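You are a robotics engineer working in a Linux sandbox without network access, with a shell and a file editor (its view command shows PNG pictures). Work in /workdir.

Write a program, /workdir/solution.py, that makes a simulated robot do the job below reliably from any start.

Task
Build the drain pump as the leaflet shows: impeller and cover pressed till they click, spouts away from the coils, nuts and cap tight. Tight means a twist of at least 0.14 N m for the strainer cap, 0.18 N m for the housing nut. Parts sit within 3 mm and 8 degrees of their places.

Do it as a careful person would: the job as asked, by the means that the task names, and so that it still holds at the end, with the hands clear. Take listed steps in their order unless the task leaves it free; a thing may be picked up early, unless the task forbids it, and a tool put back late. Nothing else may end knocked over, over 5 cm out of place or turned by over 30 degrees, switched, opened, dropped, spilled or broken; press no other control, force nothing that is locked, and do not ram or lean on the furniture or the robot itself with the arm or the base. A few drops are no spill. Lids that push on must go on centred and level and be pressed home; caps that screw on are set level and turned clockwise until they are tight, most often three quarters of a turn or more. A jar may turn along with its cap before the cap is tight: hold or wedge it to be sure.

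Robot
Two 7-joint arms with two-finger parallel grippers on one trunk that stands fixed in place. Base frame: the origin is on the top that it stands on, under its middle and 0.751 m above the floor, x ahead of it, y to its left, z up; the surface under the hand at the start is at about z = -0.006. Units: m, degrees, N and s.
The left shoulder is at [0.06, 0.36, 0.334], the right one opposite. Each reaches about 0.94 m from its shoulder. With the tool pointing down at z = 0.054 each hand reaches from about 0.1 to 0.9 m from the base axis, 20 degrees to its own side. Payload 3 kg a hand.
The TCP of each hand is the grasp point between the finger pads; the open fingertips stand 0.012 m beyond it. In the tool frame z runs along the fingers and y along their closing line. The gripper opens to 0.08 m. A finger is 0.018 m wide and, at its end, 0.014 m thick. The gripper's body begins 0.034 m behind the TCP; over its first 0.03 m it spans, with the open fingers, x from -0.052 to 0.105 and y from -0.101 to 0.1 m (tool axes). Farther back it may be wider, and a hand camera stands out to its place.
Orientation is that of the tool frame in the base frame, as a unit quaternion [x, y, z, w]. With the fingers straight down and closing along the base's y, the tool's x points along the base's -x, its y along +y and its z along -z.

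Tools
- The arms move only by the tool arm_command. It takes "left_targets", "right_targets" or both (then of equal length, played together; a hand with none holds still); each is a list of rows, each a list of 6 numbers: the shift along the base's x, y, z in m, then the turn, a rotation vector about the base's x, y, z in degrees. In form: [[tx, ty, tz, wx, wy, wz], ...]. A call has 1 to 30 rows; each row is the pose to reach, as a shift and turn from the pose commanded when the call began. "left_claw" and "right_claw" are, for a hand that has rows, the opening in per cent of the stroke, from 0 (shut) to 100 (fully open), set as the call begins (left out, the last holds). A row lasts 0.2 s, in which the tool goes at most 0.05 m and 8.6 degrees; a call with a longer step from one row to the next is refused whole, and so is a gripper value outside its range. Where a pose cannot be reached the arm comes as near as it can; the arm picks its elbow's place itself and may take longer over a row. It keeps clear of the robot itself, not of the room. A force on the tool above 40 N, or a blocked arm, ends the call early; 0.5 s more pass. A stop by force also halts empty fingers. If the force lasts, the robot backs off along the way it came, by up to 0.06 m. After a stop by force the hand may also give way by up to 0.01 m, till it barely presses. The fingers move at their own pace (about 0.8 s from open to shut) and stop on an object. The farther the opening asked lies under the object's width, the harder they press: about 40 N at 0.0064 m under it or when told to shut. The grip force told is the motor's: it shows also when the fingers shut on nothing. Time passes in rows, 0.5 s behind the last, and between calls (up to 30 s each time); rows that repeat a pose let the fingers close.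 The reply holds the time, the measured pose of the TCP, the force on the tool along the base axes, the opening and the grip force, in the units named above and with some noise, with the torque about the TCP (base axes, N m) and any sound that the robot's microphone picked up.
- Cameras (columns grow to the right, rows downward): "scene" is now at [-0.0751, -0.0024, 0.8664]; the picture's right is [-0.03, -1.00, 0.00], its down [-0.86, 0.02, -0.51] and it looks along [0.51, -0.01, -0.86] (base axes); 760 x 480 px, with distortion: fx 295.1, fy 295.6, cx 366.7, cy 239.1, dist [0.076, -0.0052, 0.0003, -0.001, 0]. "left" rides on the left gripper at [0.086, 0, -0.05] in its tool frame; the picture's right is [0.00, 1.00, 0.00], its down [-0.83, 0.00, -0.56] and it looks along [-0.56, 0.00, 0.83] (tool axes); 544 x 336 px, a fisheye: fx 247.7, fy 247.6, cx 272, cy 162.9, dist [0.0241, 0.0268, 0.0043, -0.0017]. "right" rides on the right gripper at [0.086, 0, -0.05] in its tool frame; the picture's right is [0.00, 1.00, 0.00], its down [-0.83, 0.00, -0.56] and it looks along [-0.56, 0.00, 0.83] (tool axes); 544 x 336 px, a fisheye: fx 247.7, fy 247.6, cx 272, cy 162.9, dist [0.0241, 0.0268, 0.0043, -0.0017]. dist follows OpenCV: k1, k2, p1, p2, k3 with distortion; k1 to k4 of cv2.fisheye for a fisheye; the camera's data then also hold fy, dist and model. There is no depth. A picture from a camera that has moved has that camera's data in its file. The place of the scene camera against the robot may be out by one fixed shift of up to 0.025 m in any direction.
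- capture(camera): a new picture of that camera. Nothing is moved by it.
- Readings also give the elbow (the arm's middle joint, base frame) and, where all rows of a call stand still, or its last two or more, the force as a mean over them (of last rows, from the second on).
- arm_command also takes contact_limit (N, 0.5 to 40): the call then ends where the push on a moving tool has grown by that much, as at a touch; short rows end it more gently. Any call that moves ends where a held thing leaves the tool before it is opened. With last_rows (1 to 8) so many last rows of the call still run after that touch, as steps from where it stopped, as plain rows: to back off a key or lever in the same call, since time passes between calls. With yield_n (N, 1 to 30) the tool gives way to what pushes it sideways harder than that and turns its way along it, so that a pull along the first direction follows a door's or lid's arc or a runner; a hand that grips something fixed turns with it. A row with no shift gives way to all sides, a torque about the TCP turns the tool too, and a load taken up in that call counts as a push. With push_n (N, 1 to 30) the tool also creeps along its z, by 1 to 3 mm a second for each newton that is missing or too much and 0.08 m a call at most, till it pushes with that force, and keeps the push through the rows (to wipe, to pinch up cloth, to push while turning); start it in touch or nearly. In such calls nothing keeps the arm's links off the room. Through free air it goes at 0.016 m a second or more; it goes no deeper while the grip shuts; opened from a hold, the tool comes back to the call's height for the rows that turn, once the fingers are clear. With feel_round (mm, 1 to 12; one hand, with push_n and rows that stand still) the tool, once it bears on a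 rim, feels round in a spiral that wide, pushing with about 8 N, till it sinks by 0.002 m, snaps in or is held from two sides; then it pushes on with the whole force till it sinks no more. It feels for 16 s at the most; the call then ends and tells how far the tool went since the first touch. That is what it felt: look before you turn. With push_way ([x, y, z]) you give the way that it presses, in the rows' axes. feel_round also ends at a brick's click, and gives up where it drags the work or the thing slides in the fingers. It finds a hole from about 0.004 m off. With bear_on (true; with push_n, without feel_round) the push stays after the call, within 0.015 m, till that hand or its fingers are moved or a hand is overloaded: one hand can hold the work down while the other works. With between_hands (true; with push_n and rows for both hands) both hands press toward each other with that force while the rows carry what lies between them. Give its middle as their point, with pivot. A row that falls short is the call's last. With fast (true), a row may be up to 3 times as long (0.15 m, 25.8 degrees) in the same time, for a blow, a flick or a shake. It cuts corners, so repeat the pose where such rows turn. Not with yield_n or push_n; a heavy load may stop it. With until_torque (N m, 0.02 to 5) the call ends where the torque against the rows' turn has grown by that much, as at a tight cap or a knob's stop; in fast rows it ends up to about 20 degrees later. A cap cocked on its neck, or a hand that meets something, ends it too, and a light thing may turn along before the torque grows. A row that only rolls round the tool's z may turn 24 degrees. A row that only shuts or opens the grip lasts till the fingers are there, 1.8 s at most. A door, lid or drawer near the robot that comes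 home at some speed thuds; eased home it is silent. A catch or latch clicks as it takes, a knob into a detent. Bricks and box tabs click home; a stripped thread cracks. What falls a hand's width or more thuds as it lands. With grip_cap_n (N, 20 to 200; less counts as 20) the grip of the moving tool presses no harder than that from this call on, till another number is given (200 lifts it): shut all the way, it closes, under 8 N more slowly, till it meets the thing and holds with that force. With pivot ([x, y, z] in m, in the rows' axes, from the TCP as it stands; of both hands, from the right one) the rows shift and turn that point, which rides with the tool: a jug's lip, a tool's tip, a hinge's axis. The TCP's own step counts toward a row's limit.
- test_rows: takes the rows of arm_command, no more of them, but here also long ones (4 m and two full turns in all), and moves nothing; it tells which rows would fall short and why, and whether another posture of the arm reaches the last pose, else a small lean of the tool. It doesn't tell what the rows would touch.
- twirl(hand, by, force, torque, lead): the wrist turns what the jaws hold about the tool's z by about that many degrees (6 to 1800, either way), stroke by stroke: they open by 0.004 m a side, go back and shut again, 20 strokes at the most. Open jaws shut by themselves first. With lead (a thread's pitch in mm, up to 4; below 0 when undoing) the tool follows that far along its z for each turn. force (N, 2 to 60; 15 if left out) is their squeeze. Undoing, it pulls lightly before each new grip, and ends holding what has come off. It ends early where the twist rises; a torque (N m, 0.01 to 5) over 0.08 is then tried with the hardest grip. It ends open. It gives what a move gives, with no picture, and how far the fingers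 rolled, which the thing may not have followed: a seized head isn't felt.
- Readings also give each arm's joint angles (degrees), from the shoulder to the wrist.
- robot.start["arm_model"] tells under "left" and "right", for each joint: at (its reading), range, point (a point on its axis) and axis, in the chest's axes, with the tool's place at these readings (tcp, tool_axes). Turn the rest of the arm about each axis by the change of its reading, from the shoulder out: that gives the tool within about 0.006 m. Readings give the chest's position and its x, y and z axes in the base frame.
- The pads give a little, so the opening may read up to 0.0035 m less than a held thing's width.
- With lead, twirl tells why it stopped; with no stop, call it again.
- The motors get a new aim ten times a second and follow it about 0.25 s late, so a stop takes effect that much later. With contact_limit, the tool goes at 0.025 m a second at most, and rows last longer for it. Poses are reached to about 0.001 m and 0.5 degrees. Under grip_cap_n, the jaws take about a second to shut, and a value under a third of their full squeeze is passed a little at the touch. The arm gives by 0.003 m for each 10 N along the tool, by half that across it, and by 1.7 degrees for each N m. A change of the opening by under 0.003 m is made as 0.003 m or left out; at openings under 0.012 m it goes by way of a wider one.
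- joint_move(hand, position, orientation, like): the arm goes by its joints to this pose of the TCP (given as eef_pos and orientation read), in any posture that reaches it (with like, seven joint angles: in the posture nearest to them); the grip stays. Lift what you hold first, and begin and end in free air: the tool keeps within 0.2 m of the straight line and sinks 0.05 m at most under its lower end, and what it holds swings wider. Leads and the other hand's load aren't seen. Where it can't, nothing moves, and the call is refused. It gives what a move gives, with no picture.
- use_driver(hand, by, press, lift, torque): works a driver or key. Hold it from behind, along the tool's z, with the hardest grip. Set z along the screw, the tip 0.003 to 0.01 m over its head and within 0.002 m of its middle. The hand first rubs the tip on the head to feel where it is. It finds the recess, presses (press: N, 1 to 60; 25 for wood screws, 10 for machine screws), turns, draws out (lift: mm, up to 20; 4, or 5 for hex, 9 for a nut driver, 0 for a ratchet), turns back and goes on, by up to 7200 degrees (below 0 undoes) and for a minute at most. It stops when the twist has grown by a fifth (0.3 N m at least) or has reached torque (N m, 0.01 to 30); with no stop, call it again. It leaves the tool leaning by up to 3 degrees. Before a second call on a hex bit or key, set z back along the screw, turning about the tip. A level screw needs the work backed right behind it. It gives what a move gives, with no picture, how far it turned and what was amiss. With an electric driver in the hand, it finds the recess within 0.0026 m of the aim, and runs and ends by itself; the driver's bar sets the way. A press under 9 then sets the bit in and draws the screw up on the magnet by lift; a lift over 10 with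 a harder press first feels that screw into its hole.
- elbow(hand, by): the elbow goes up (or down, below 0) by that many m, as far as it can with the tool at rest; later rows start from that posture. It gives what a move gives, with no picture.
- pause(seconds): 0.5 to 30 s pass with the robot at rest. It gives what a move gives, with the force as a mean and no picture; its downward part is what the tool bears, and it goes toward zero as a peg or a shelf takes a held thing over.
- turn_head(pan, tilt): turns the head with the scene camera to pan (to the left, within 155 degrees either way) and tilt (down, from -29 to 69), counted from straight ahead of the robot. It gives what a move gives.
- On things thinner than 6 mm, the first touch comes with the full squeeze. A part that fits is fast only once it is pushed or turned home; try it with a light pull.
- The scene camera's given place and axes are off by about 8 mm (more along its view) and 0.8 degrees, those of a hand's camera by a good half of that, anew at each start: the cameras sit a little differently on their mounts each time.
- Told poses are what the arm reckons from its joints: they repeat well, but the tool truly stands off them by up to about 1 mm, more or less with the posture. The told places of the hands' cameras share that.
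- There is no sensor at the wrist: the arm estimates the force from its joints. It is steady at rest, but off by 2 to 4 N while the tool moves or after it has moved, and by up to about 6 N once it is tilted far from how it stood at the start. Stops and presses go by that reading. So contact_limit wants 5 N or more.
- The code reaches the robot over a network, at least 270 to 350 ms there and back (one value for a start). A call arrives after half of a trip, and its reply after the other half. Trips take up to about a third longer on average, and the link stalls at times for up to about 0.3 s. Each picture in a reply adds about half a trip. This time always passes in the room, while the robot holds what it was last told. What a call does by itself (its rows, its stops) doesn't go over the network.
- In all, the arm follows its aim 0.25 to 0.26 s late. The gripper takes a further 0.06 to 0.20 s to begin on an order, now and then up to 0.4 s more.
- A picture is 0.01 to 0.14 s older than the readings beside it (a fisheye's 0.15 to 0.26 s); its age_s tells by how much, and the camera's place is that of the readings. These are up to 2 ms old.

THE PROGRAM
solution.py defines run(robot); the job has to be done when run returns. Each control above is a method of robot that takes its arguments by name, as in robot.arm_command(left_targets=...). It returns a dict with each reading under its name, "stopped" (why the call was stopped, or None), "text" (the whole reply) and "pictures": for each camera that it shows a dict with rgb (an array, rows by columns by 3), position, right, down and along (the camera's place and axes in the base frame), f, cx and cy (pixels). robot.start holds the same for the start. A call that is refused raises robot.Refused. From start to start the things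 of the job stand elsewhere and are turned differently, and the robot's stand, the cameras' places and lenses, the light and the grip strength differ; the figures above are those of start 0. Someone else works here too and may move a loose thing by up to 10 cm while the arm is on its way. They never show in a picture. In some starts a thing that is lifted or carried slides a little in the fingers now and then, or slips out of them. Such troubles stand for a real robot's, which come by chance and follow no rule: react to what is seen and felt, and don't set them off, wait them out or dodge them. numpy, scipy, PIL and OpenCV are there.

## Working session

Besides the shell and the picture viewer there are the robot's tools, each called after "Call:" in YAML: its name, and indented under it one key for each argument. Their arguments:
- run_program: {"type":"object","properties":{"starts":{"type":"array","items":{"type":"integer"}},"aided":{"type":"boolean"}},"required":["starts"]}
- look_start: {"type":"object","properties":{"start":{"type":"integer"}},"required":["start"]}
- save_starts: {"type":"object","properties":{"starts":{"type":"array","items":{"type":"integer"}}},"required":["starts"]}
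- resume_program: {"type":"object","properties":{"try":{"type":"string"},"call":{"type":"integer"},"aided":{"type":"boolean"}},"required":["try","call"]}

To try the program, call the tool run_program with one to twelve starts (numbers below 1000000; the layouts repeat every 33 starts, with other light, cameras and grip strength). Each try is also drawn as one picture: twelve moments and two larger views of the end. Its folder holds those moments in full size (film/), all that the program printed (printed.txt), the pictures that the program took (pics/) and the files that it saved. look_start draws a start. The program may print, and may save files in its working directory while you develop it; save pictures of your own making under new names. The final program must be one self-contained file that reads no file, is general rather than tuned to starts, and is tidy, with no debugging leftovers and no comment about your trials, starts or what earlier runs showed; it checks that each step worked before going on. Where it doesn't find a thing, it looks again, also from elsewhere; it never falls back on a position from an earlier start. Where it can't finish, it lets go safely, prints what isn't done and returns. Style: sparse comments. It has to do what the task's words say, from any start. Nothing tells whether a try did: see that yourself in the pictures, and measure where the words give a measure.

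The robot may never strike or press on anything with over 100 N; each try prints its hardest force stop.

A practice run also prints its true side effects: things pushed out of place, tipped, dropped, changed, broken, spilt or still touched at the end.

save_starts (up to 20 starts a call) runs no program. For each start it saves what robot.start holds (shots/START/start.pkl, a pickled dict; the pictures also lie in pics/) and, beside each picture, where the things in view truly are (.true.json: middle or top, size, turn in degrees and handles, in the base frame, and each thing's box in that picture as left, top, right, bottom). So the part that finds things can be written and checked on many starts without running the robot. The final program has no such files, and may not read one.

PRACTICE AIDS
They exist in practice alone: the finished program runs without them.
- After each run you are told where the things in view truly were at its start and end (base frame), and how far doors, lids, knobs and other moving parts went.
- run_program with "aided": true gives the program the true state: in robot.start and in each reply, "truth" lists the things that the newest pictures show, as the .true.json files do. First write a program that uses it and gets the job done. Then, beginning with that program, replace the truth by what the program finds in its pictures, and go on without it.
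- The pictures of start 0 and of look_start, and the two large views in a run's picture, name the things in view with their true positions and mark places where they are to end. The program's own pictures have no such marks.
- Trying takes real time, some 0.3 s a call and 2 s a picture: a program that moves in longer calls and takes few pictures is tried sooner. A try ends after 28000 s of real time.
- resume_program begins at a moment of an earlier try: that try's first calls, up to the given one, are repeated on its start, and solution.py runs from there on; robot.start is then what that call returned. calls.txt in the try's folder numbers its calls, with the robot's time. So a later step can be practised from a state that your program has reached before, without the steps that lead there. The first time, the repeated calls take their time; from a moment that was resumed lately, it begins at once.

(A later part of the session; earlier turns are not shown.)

```bash
cd /workdir && ls && wc -l src/*.py && grep -n "def rays" -A12 src/e_vision.py; grep -n "rays" src/*.py; grep -n "def glide" -A40 src/g_arm.py; grep -n "def grip" -A20 src/g_arm.py
```

```text
__pycache__
dev
pics
runs
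shots
solution.py
src
start0
v
    98 src/a_geom.py
    96 src/b_kin.py
   157 src/c_shapes.py
    69 src/d_models.py
   211 src/e_vision.py
   141 src/f_search.py
   380 src/g_arm.py
   182 src/h_cell.py
   252 src/i_scout.py
   210 src/j_plan.py
   343 src/k_fit.py
  2139 total
30:    def rays(self, pixels):
31-        flat = (np.asarray(pixels, float) - self.centre) / self.focal
32-        theta = r = norm(flat) + 1e-12
33-        for _ in range(8):
34-            theta = r / np.polyval(self.dist, theta ** 2)
35-        return np.concatenate([flat * (np.sin(theta) / r)[..., None], np.cos(theta)[..., None]], axis=-1)
36-
37-    def covers(self, pixels):
38-        inside = (pixels > 4).all(-1) & (pixels < self.size - (5, 45)).all(-1)
39-        return inside & (norm(pixels - self.centre) < FIELD * self.focal[0])
40-
41-
42-class View:
src/c_shapes.py:25:            yield np.stack(np.broadcast_arrays(points, axes[i], one, two), axis=1)
src/c_shapes.py:52:                yield np.stack(np.broadcast_arrays(points, np.cross(Z, radial), out * radial, up * Z), axis=1)
src/e_vision.py:30:    def rays(self, pixels):
src/g_arm.py:244:        raise Trouble("the arm strays from its way")
306:    def glide(self, goal, stride=0.02, rest=0, **options):
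307-        """Moves the tool straight to a pose, a stride to a row."""
308-        step = difference(self.aim, goal)
309-        count = int(np.clip(np.ceil(max(norm(step[:3]) / stride, norm(step[3:]) / 7)), 1, 30 - rest))
310-        return self.rows([step * min(1, (k + 1) / count) for k in range(count + rest)], **options)
311-
312-    def grip(self, gap, **options):
313-        return self.rows(np.zeros((1, 6)), gap, **options)
314-
315-    def holds(self):
316-        squashed = self.load.part.shape is SEAL and self.gap > 0.02 and self.reading("gripper_force") > 3
317-        return squashed or self.gap > self.load.width - 5 * MM
318-
319-    def back_off(self):
320-        """Rises till the hand and its load are clear of the things round them."""
321-        for _ in range(5):
322-            if self.hand_room(self.pose, self.gap, self.load)[0] < TRAVEL_ROOM:
323-                self.glide(shift(z=0.015) @ self.pose, 0.005, contact_limit=10)
324-
325-    def facing(self, target, distance, yaw, lean):
326-        """The tool pose from which the camera has a point well clear of the fingers."""
327-        pose = hand_pose(yaw, lean)
328-        return placed(pose, target - apply(pose @ self.camera.mount, distance * unit((0, -0.15, 1))))
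329-
330-    def go(self, pose):
331-        posture = self.reach(pose)
332-        if posture is None:
333-            raise Trouble("the place is out of reach")
334-        self.travel(posture)
335-
336-    def survey(self, offset):
337-        """Pictures of this arm's side of the table."""
338-        views = []
339-        for radius, bearing, lean in SURVEY:
340-            yaw = (bearing + offset) * np.sign(self.chain.shoulder[1])
341-            target = self.chain.shoulder * (1, 1, 0) + radius * turn(Z, yaw)[:3, 0]
342-            with contextlib.suppress(Trouble):
343-                self.go(self.facing(target, 0.38 / np.cos(np.radians(25 - lean)), yaw, lean))
344-                views.append(self.look())
345-        return views
346-
312:    def grip(self, gap, **options):
313-        return self.rows(np.zeros((1, 6)), gap, **options)
314-
315-    def holds(self):
316-        squashed = self.load.part.shape is SEAL and self.gap > 0.02 and self.reading("gripper_force") > 3
317-        return squashed or self.gap > self.load.width - 5 * MM
318-
319-    def back_off(self):
320-        """Rises till the hand and its load are clear of the things round them."""
321-        for _ in range(5):
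322-            if self.hand_room(self.pose, self.gap, self.load)[0] < TRAVEL_ROOM:
323-                self.glide(shift(z=0.015) @ self.pose, 0.005, contact_limit=10)
324-
325-    def facing(self, target, distance, yaw, lean):
326-        """The tool pose from which the camera has a point well clear of the fingers."""
327-        pose = hand_pose(yaw, lean)
328-        return placed(pose, target - apply(pose @ self.camera.mount, distance * unit((0, -0.15, 1))))
329-
330-    def go(self, pose):
331-        posture = self.reach(pose)
332-        if posture is None:
```

```bash
cd /workdir && grep -n "rest=" src/*.py; grep -n "\.grip(" src/*.py; grep -n "glide(" src/*.py; cat src/g_arm.py
```

```text
src/g_arm.py:306:    def glide(self, goal, stride=0.02, rest=0, **options):
src/k_fit.py:73:        arm.grip(pick.opening)
src/k_fit.py:81:        arm.grip(max(pick.width - SQUASH, 0) if part.shape is SEAL else 0)
src/k_fit.py:142:        arm.grip(opening)
src/k_fit.py:247:        arm.grip(part.push_gap * MM)
src/k_fit.py:265:        arm.grip(gap)
src/k_fit.py:281:        arm.grip(opening)
src/k_fit.py:313:                    arm.grip(arm.gap + RELEASE_BY)
src/g_arm.py:306:    def glide(self, goal, stride=0.02, rest=0, **options):
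src/g_arm.py:323:                self.glide(shift(z=0.015) @ self.pose, 0.005, contact_limit=10)
src/i_scout.py:16:            arm.glide(shift(z=max(0.35 - arm.pose[2, 3], 0)) @ arm.pose)
src/k_fit.py:79:        if arm.glide(pose @ pick.grasp, 0.005, contact_limit=TOUCH + 2)["stopped"]:
src/k_fit.py:94:        if arm.glide(above, 0.01)["stopped"]:
src/k_fit.py:143:        arm.glide(shift(z=rise) @ arm.aim, 0.01)
src/k_fit.py:150:        if not arm.glide(shift(z=5 * MM) @ tool, 0.005, contact_limit=TOUCH)["stopped"]:
src/k_fit.py:151:            arm.glide(shift(z=-MM) @ tool, 0.002, contact_limit=TOUCH)
src/k_fit.py:163:                if arm.glide(tool, 0.005, contact_limit=TOUCH + 2)["stopped"]:
src/k_fit.py:177:            if arm.glide(shift(z=height) @ tool, stride, contact_limit=TOUCH)["stopped"] or not height:
src/k_fit.py:186:            arm.glide(shift(z=min(tool[2, 3] - arm.pose[2, 3], 0)) @ arm.pose, 3 * MM, contact_limit=TOUCH)
src/k_fit.py:250:        if arm.glide(shift(z=4 * MM) @ pose, 0.005, contact_limit=TOUCH + 2)["stopped"]:
src/k_fit.py:253:            arm.glide(shift(z=-0.018) @ pose, 0.8 * MM, contact_limit=force)
src/k_fit.py:254:            arm.glide(shift(z=2 * MM) @ pose, 0.005)
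src/k_fit.py:257:        arm.glide(above, 0.01)
src/k_fit.py:268:        if not arm.glide(pose, 0.004, contact_limit=TOUCH)["stopped"]:
src/k_fit.py:270:                arm.glide(pose @ shift(y=inward * shove), 0.002, contact_limit=TOUCH + 2)
src/k_fit.py:271:        arm.glide(above, 0.01)
src/k_fit.py:286:            if arm.glide(shift(z=height) @ start, 0.005, contact_limit=TOUCH)["stopped"]:
src/k_fit.py:301:                arm.glide(above, 0.01)
# ---------------------------------------------------------------- moving an arm

class Trouble(Exception):
    """A step did not go as planned and may be tried anew."""


class Missing(Trouble):
    """A part is nowhere to be seen."""


def capsule(link, start, end, radius):
    count = int(norm(np.subtract(end, start)) / 35) + 2
    return [(link, *p * MM, radius * MM) for p in np.linspace(start, end, count)]


BALLS = np.array(
    capsule(1, (0, 0, -65), (0, 0, 65), 62) + capsule(2, (0, 0, -240), (0, 0, -70), 62)
    + capsule(3, (0, 0, -55), (0, 0, 55), 58) + capsule(4, (0, 0, -320), (0, 0, -210), 58)
    + capsule(4, (0, 60, -180), (0, 85, 0), 42) + capsule(5, (0, 0, -60), (0, 0, 10), 52)
    + capsule(5, (30, 0, 0), (50, 0, 0), 50) + capsule(6, (0, 0, -42), (0, 0, 80), 45))
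BALL_LINKS = BALLS[:, 0].astype(int)
HAND_SKIN = HAND.skin(16 * MM)
HAND_HULL = HAND_SKIN[np.unique((HAND_SKIN @ (np.mgrid[-2:3, -2:3, -2:3].reshape(3, -1))).argmax(0))]
FAR = 0.04
NO_WAY = np.inf, None
TRAVEL_ROOM = 18 * MM
SIDE_ON = 0.42
FULL_OPENING = 0.08
RAISED = np.array([0, -15, 0, 130, 0, 60, 0.0])
PARKED = np.array([-125, -22, 33, 142, 11, 69, 0.0])
SURVEY = [(0.27, 90, 25), (0.27, 50, 25), (0.28, 10, 25), (0.52, 20, 5), (0.52, -15, 5), (0.52, -45, 5),
          (0.28, -25, 25), (0.28, -62, 25)]
JOINT_SWEEP = np.array([0.5, 0.5, 0.5, 0.4, 0.25, 0.25, 0.14])


def joint_line(a, b):
    return np.linspace(a, b, int(np.abs(b - a) @ JOINT_SWEEP) + 3)


@functools.lru_cache(maxsize=None)
def finger_skin(gap_mm):
    return fingers(gap_mm).skin(9 * MM)


def shape_gap(shape, pose, points, radii, hull):
    """For each set of balls, given with the corners of a box round it, its least distance to a shape, or FAR."""
    least, centre = np.full(len(points), FAR), apply(pose, shape.middle)
    near = np.flatnonzero(norm(np.clip(centre, *hull) - centre) < shape.reach + radii.max() + FAR)
    if not len(near):
        return least
    local = apply(inverse(pose), points[near])
    rows, columns = np.nonzero(norm(np.clip(local, shape.low, shape.high) - local) < radii + FAR)
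    if len(rows):
        np.minimum.at(least, near[rows], shape.distance(local[rows, columns]) - radii[columns])
    return least


class Arm:
    """One arm: its readings, its room among the known things, and its moves."""

    def __init__(self, cell, side):
        self.cell, self.side = cell, side
        start = cell.robot.start
        self.chain = Chain(start, side)
        picture = start["pictures"][side]
        self.camera = Camera(picture, inverse(self.pose) @ camera_pose(picture))
        self.aim, self.load, self.trail, self.random = self.pose, None, [self.posture], np.random.default_rng(0)

    def reading(self, name):
        return np.array(self.cell.readings[f"{self.side}_{name}"], float)

    @property
    def pose(self):
        pose = shift(*self.reading("eef_pos"))
        pose[:3, :3] = Rotation.from_quat(self.reading("orientation")).as_matrix()
        return pose

    @property
    def posture(self):
        return self.reading("joint angles")

    @property
    def gap(self):
        return float(self.reading("finger_gap"))

    @property
    def other(self):
        return next(arm for arm in self.cell.arms if arm is not self)

    @property
    def parked(self):
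        return np.abs(self.posture - PARKED).max() < 8

    def balls(self, frames):
        links, centres = frames[:, BALL_LINKS], BALLS[:, 1:4] * (1, self.chain.signs[0], 1)
        return np.einsum("nbij,bj->nbi", links[..., :3, :3], centres) + links[..., :3, 3]

    def hand_room(self, poses, gap, load=None, ignore=()):
        """Room round the hand, and a load in it, at each tool pose."""
        poses = np.reshape(poses, (-1, 4, 4))
        points = np.r_[HAND_SKIN, finger_skin(round(gap / MM))]
        if load:
            points = np.r_[points, apply(load.pose, load.part.shape.points)]
        radii = np.where(np.arange(len(points)) < len(HAND_SKIN), 3 * MM, 0)
        return self.cell.room(points @ poses[:, :3, :3].transpose(0, 2, 1) + poses[:, None, :3, 3], radii, ignore)

    def link_room(self, postures, other=PARKED):
        """Room between the arm and the things, the other arm and itself, beyond what each needs."""
        frames = self.chain.frames(postures)
        balls, radii = self.balls(frames), BALLS[:, 4]
        hand = HAND_HULL @ frames[:, 7, :3, :3].transpose(0, 2, 1) + frames[:, 7, None, :3, 3]
        whole, whole_radii = np.concatenate([balls, hand], axis=1), np.r_[radii, np.zeros(hand.shape[1])]
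        outer = np.r_[BALL_LINKS >= 4, np.ones(hand.shape[1], bool)]
        wrist, upper = np.r_[BALL_LINKS >= 5, np.ones(hand.shape[1], bool)], BALL_LINKS <= 2
        hull, other = (whole.min(1), whole.max(1)), self.other.chain.frames(other)
        others = np.r_[self.other.balls(other)[0], apply(other[0, 7], [[0, 0, -0.06]])]
        rooms = [self.cell.room(balls, radii + 0.012, self.cell.body),
                 shape_gap(MAST_GUARD, np.eye(4), whole, whole_radii + 0.02, hull),
                 (cdist(whole.reshape(-1, 3), others).reshape(len(whole), -1, len(others))
                  - whole_radii[:, None] - np.r_[radii, 0.12]).min((1, 2)) - 0.03,
                 (norm(whole[:, wrist, None] - balls[:, None, upper])
                  - whole_radii[wrist, None] - radii[upper]).min((1, 2)) - 0.015]
        for foot in (shift(*arm.chain.shoulder[:2]) for arm in self.cell.arms):
            rooms.append(shape_gap(ARM_FOOT_GUARD, foot, whole[:, outer], whole_radii[outer] + 0.015, hull))
        return np.min(rooms, axis=0) - self.cell.caution

    def strain(self, postures):
        """How awkward postures are: near a joint's end, twisted, or with the wrist or elbow stretched out."""
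        q = np.atleast_2d(postures)
        return ((4 / self.chain.slack(q)).sum(1) + (q[:, 2] / 60) ** 2 + 0.6 * (q[:, 4] / 90) ** 2
                + 9 * (q[:, 3] > 158) * (np.abs(q[:, 4]) > 45)
                + (np.maximum(20 - q[:, 5], 0) / 12) ** 2 + (np.maximum(55 - q[:, 3], 0) / 15) ** 2)

    def reach(self, pose):
        """The least strained free posture for a tool pose, or None."""
        postures = self.chain.postures(pose)
        strains = self.strain(postures)
        order = [i for i in np.argsort(strains) if strains[i] < 8 + 4 * self.cell.setbacks]
        for batch in (order[:1], order[1:40:4]):
            if batch:
                free = np.flatnonzero(self.link_room(postures[batch]) > 0)
                if len(free):
                    return postures[batch[free[0]]]
        return None

    def access(self, pose, away, gap, ignore=()):
        """The cost of a straight move to a tool pose from some way off, and the posture to begin it in."""
        if apply(pose, HAND_HULL)[:, 2].min() < self.cell.table + 3 * MM:
            return NO_WAY
        path = [shift(*step) @ pose for step in np.linspace(0, away, 4)]
        room, reserve = self.hand_room(path, gap, ignore=ignore).min(), 0 if self.load else 1.5 * MM
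        posture = self.reach(pose) if room > reserve - 0.7 * MM else None
        track = [] if posture is None else self.chain.follow(posture, path)
        if len(track) < len(path) or self.link_room(track).min() < reserve:
            return NO_WAY
        cost = self.strain(track).max() + max(1.5 - room / (4 * MM), 0) + abs(posture[6]) / 400
        return cost + self.cell.setbacks * self.random.random(), track[-1]

    def span(self, posture, poses):
        """How many of a row of tool poses the arm can pass through freely."""
        track = self.chain.follow(posture, poses)
        free = (self.link_room(track) > 0) & (self.chain.slack(track)[:, 6] > 8) if len(track) else []
        return int(np.argmin(np.r_[free, False]))

    def advance(self, a, b, need):
        """How far, as a share, the joints can move evenly from one posture toward another."""
        line, (hand_room, link_room, ceiling) = joint_line(a, b), need
        for first in range(1, len(line), 12):
            part = line[first:first + 12]
            tools = self.chain.frames(part)[:, 7]
            blocked = (self.hand_room(tools, self.gap, self.load) < hand_room) | (tools[:, 2, 3] > ceiling)
            blocked |= self.link_room(part, self.other.posture) < link_room
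            if blocked.any():
                return max(first + blocked.argmax() - 3, 0) / (len(line) - 1)
        return 1

    def margins(self, ends):
        """The room to keep round the hand and the links between two postures, and the height to stay under."""
        tools = self.chain.frames(ends)[:, 7]
        room = self.hand_room(tools, self.gap, self.load).min()
        return (min(TRAVEL_ROOM, 0.7 * room - MM, room - MM),
                min(self.link_room(ends, self.other.posture).min(), 0) - 3 * MM,
                max(*tools[:, 2, 3], 0.22) + 0.08 * (1 + self.cell.setbacks) if self.load else np.inf)

    def route(self, ends, need):
        """Postures between which the joints can move evenly without touching anything."""
        if self.advance(*ends, need) == 1:
            return list(ends)
        for height in (0.11, 0.16, 0.21, 0.27):
            path = [ends[0], *(self.levelled(posture, height) for posture in ends), ends[1]]
            if all(self.advance(path[k], path[k + 1], need) == 1 for k in (1, 0, 2)):
                return self.straightened(path, need)
        return self.straightened(self.detour(ends, need), need)

    def levelled(self, posture, least, most=np.inf):
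        """A posture with its tool raised or lowered into a range of heights."""
        tool = self.chain.tool(posture)
        rise = np.clip(tool[2, 3], least, most) - tool[2, 3]
        track = self.chain.follow(posture, [shift(z=z) @ tool for z in np.linspace(0, rise, 5)])
        return track[-1] if len(track) else posture

    def waypoints(self, ends):
        """Postures to try for a detour: raised ones that keep a load as low as may be, and those the arm came by."""
        for k in range(200):
            share = np.clip(self.random.uniform(-0.3, 1.3), 0, 1)
            via = self.random.normal(RAISED, np.array([1, 1, 0.7, 1, 1, 1.5, 2]) * min(2 + k / 3, 20))
            via[[0, 6]] += (ends[0] + (ends[1] - ends[0]) * share)[[0, 6]]
            via = np.clip(via, self.chain.low + 4, self.chain.high - 4)
            yield self.levelled(via, 0, 0.15 + 0.003 * k) if self.load else via
            if k == 10:
                yield from np.repeat(self.trail[:-12:-1], 2, axis=0)

    def detour(self, ends, need):
        """A free path between two postures, by RRT-Connect."""
        trees = [ends[:1]], [ends[1:]]
        for k, via in enumerate(self.waypoints(ends)):
            halves = []
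            for tree in trees[::1 - 2 * (k % 2)]:
                branch = min(tree, key=lambda path: np.abs(path[-1] - via) @ JOINT_SWEEP)
                gone = self.advance(branch[-1], via, need)
                if not gone:
                    break
                via = branch[-1] + (via - branch[-1]) * gone
                tree.append(np.vstack([branch, via]))
                halves.append(gone)
            if halves[1:] == [1]:
                return np.vstack([trees[0][-1], trees[1][-1][-2::-1]])
        raise Trouble("no free way for the arm")

    def straightened(self, path, need):
        if len(path) == 1:
            return list(path)
        skip = next(k for k in range(len(path) - 1, 0, -1) if k == 1 or self.advance(path[0], path[k], need) == 1)
        return [path[0]] + self.straightened(path[skip:], need)

    def travel(self, goal):
        if goal is not PARKED and not self.other.parked:
            self.other.travel(PARKED)
        for _ in range(6):
            ends = np.array([self.posture, goal])
            need = self.margins(ends)
            if self.walk(self.route(ends, need), (need[0] - abs(need[0]) / 4, need[1] - 5 * MM, np.inf)):
                return
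        raise Trouble("the arm strays from its way")

    def walk(self, path, need):
        """Follows a path; gives up where the elbow has gone its own way and the next leg is no longer free."""
        for a, b in zip(path, path[1:]):
            legs = np.linspace(a, b, int(np.abs(b - a)[:4].max() / 75) + 2)
            for start, end in zip(legs, legs[1:]):
                if np.abs(self.posture - start).max() > 1.5 and self.advance(self.posture, end, need) < 1:
                    return False
                self.trail.append(self.posture)
                self.swing_to(end)
        return True

    def swing_to(self, posture):
        """Moves by the joints, or, close to the robot's own body, along the same tool path in rows."""
        line, pose = joint_line(self.posture, posture), self.chain.tool(posture)
        if np.abs(posture - line[0]).max() < 0.3:
            return
        try:
            if self.link_room(line, self.other.posture).min() < 20 * MM:
                raise Trouble("too close for a joint move")
            reply = self.cell.call("joint_move", hand=self.side, position=pose[:3, 3].tolist(), like=posture.tolist(),
                                   orientation=Rotation.from_matrix(pose[:3, :3]).as_quat().tolist())
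            self.aim = self.pose if reply["stopped"] else pose
        except Trouble:
            reply = self.trace(self.chain.frames(np.linspace(line[0], posture, 4 * len(line)))[:, 7])
        if reply["stopped"] or norm(difference(self.pose, pose)[:3]) > 5 * MM:
            raise Trouble(f"the arm did not arrive: {reply['stopped']}")

    def trace(self, path):
        poses = [path[0]]
        for pose in path[1:-1]:
            step = difference(poses[-1], pose)
            if norm(step[:3]) > 0.03 or norm(step[3:]) > 5.5:
                poses.append(pose)
        poses.append(path[-1])
        for first in range(0, len(poses), 20):
            steps = [difference(self.aim, pose).tolist() for pose in poses[first:first + 20]]
            if "fall short" in self.cell.call("test_rows", **{f"{self.side}_targets": steps})["text"]:
                self.balk()
            reply = self.rows(steps)
            if reply["stopped"]:
                break
        return reply

    def rows(self, steps, gap=None, **options):
        if gap is not None:
            options[f"{self.side}_claw"] = float(np.clip(100 * gap / FULL_OPENING, 0, 100))
        options[f"{self.side}_targets"] = np.round(steps, 6).tolist()
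        reply = self.cell.call("arm_command", **options)
        self.aim = stepped(self.aim, np.array(steps[-1]))
        short = "out of reach" in reply["text"] and norm(difference(self.aim, self.pose) / POSE_UNITS) > 2
        if short or reply["stopped"] or "push_n" in options:
            self.aim = self.pose
        if short:
            self.balk()
        return reply

    def balk(self):
        self.cell.caution = min(self.cell.caution + 4 * MM, 16 * MM)
        raise Trouble("the arm cannot go that way")

    def glide(self, goal, stride=0.02, rest=0, **options):
        """Moves the tool straight to a pose, a stride to a row."""
        step = difference(self.aim, goal)
        count = int(np.clip(np.ceil(max(norm(step[:3]) / stride, norm(step[3:]) / 7)), 1, 30 - rest))
        return self.rows([step * min(1, (k + 1) / count) for k in range(count + rest)], **options)

    def grip(self, gap, **options):
        return self.rows(np.zeros((1, 6)), gap, **options)

    def holds(self):
        squashed = self.load.part.shape is SEAL and self.gap > 0.02 and self.reading("gripper_force") > 3
        return squashed or self.gap > self.load.width - 5 * MM

    def back_off(self):
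        """Rises till the hand and its load are clear of the things round them."""
        for _ in range(5):
            if self.hand_room(self.pose, self.gap, self.load)[0] < TRAVEL_ROOM:
                self.glide(shift(z=0.015) @ self.pose, 0.005, contact_limit=10)

    def facing(self, target, distance, yaw, lean):
        """The tool pose from which the camera has a point well clear of the fingers."""
        pose = hand_pose(yaw, lean)
        return placed(pose, target - apply(pose @ self.camera.mount, distance * unit((0, -0.15, 1))))

    def go(self, pose):
        posture = self.reach(pose)
        if posture is None:
            raise Trouble("the place is out of reach")
        self.travel(posture)

    def survey(self, offset):
        """Pictures of this arm's side of the table."""
        views = []
        for radius, bearing, lean in SURVEY:
            yaw = (bearing + offset) * np.sign(self.chain.shoulder[1])
            target = self.chain.shoulder * (1, 1, 0) + radius * turn(Z, yaw)[:3, 0]
            with contextlib.suppress(Trouble):
                self.go(self.facing(target, 0.38 / np.cos(np.radians(25 - lean)), yaw, lean))
                views.append(self.look())
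        return views

    def stations(self, target, distance, side):
        """Free postures from which the camera sees a point."""
        bearing = heading(target - self.chain.shoulder)
        poses = np.array([self.facing(target, distance, bearing + yaw, lean)
                          for yaw in range(0, 360, 24) for lean in (-12, 5, 25, 45, 60)])
        rooms, eyes = self.hand_room(poses, self.gap, self.load), (poses @ self.camera.mount)[:, :3, 3]
        postures = [self.reach(pose) for pose, room, eye in zip(poses, rooms, eyes) if room > 0.02
                    and (side is None or unit(eye - target) @ side > SIDE_ON) and self.cell.in_view(target, eye)]
        return np.array([q for q in postures if q is not None and self.strain(q)[0] < 4]).reshape(-1, 7)

    def look_round(self, target, distance, count, turning=0.0, side=None):
        """Pictures of a point from directions well apart; with turning, also with the hand turned well apart."""
        postures, views = self.stations(target, distance, side), []
        if not len(postures):
            return views
        tools = self.chain.frames(postures)[:, 7]
        marks = np.c_[unit((tools @ self.camera.mount)[:, :3, 3] - target),
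                      turning * tools[:, :3, 2], turning / 2 * tools[:, :3, 0]]
        apart = np.full(len(postures), 0.65 + turning)
        for _ in range(min(count, len(postures))):
            effort = 0.08 * self.strain(postures) + np.abs(postures - self.posture) @ JOINT_SWEEP / 300
            best = np.argmax(apart - effort)
            with contextlib.suppress(Trouble):
                self.travel(postures[best])
                views.append(self.look())
            apart = np.minimum(apart, norm(marks - marks[best]))
            apart[best] = -np.inf
        return views

    def look(self):
        picture = self.cell.call("capture", camera=self.side)["pictures"][self.side]
        return View(self.camera, picture, self.gap, self.load)
```

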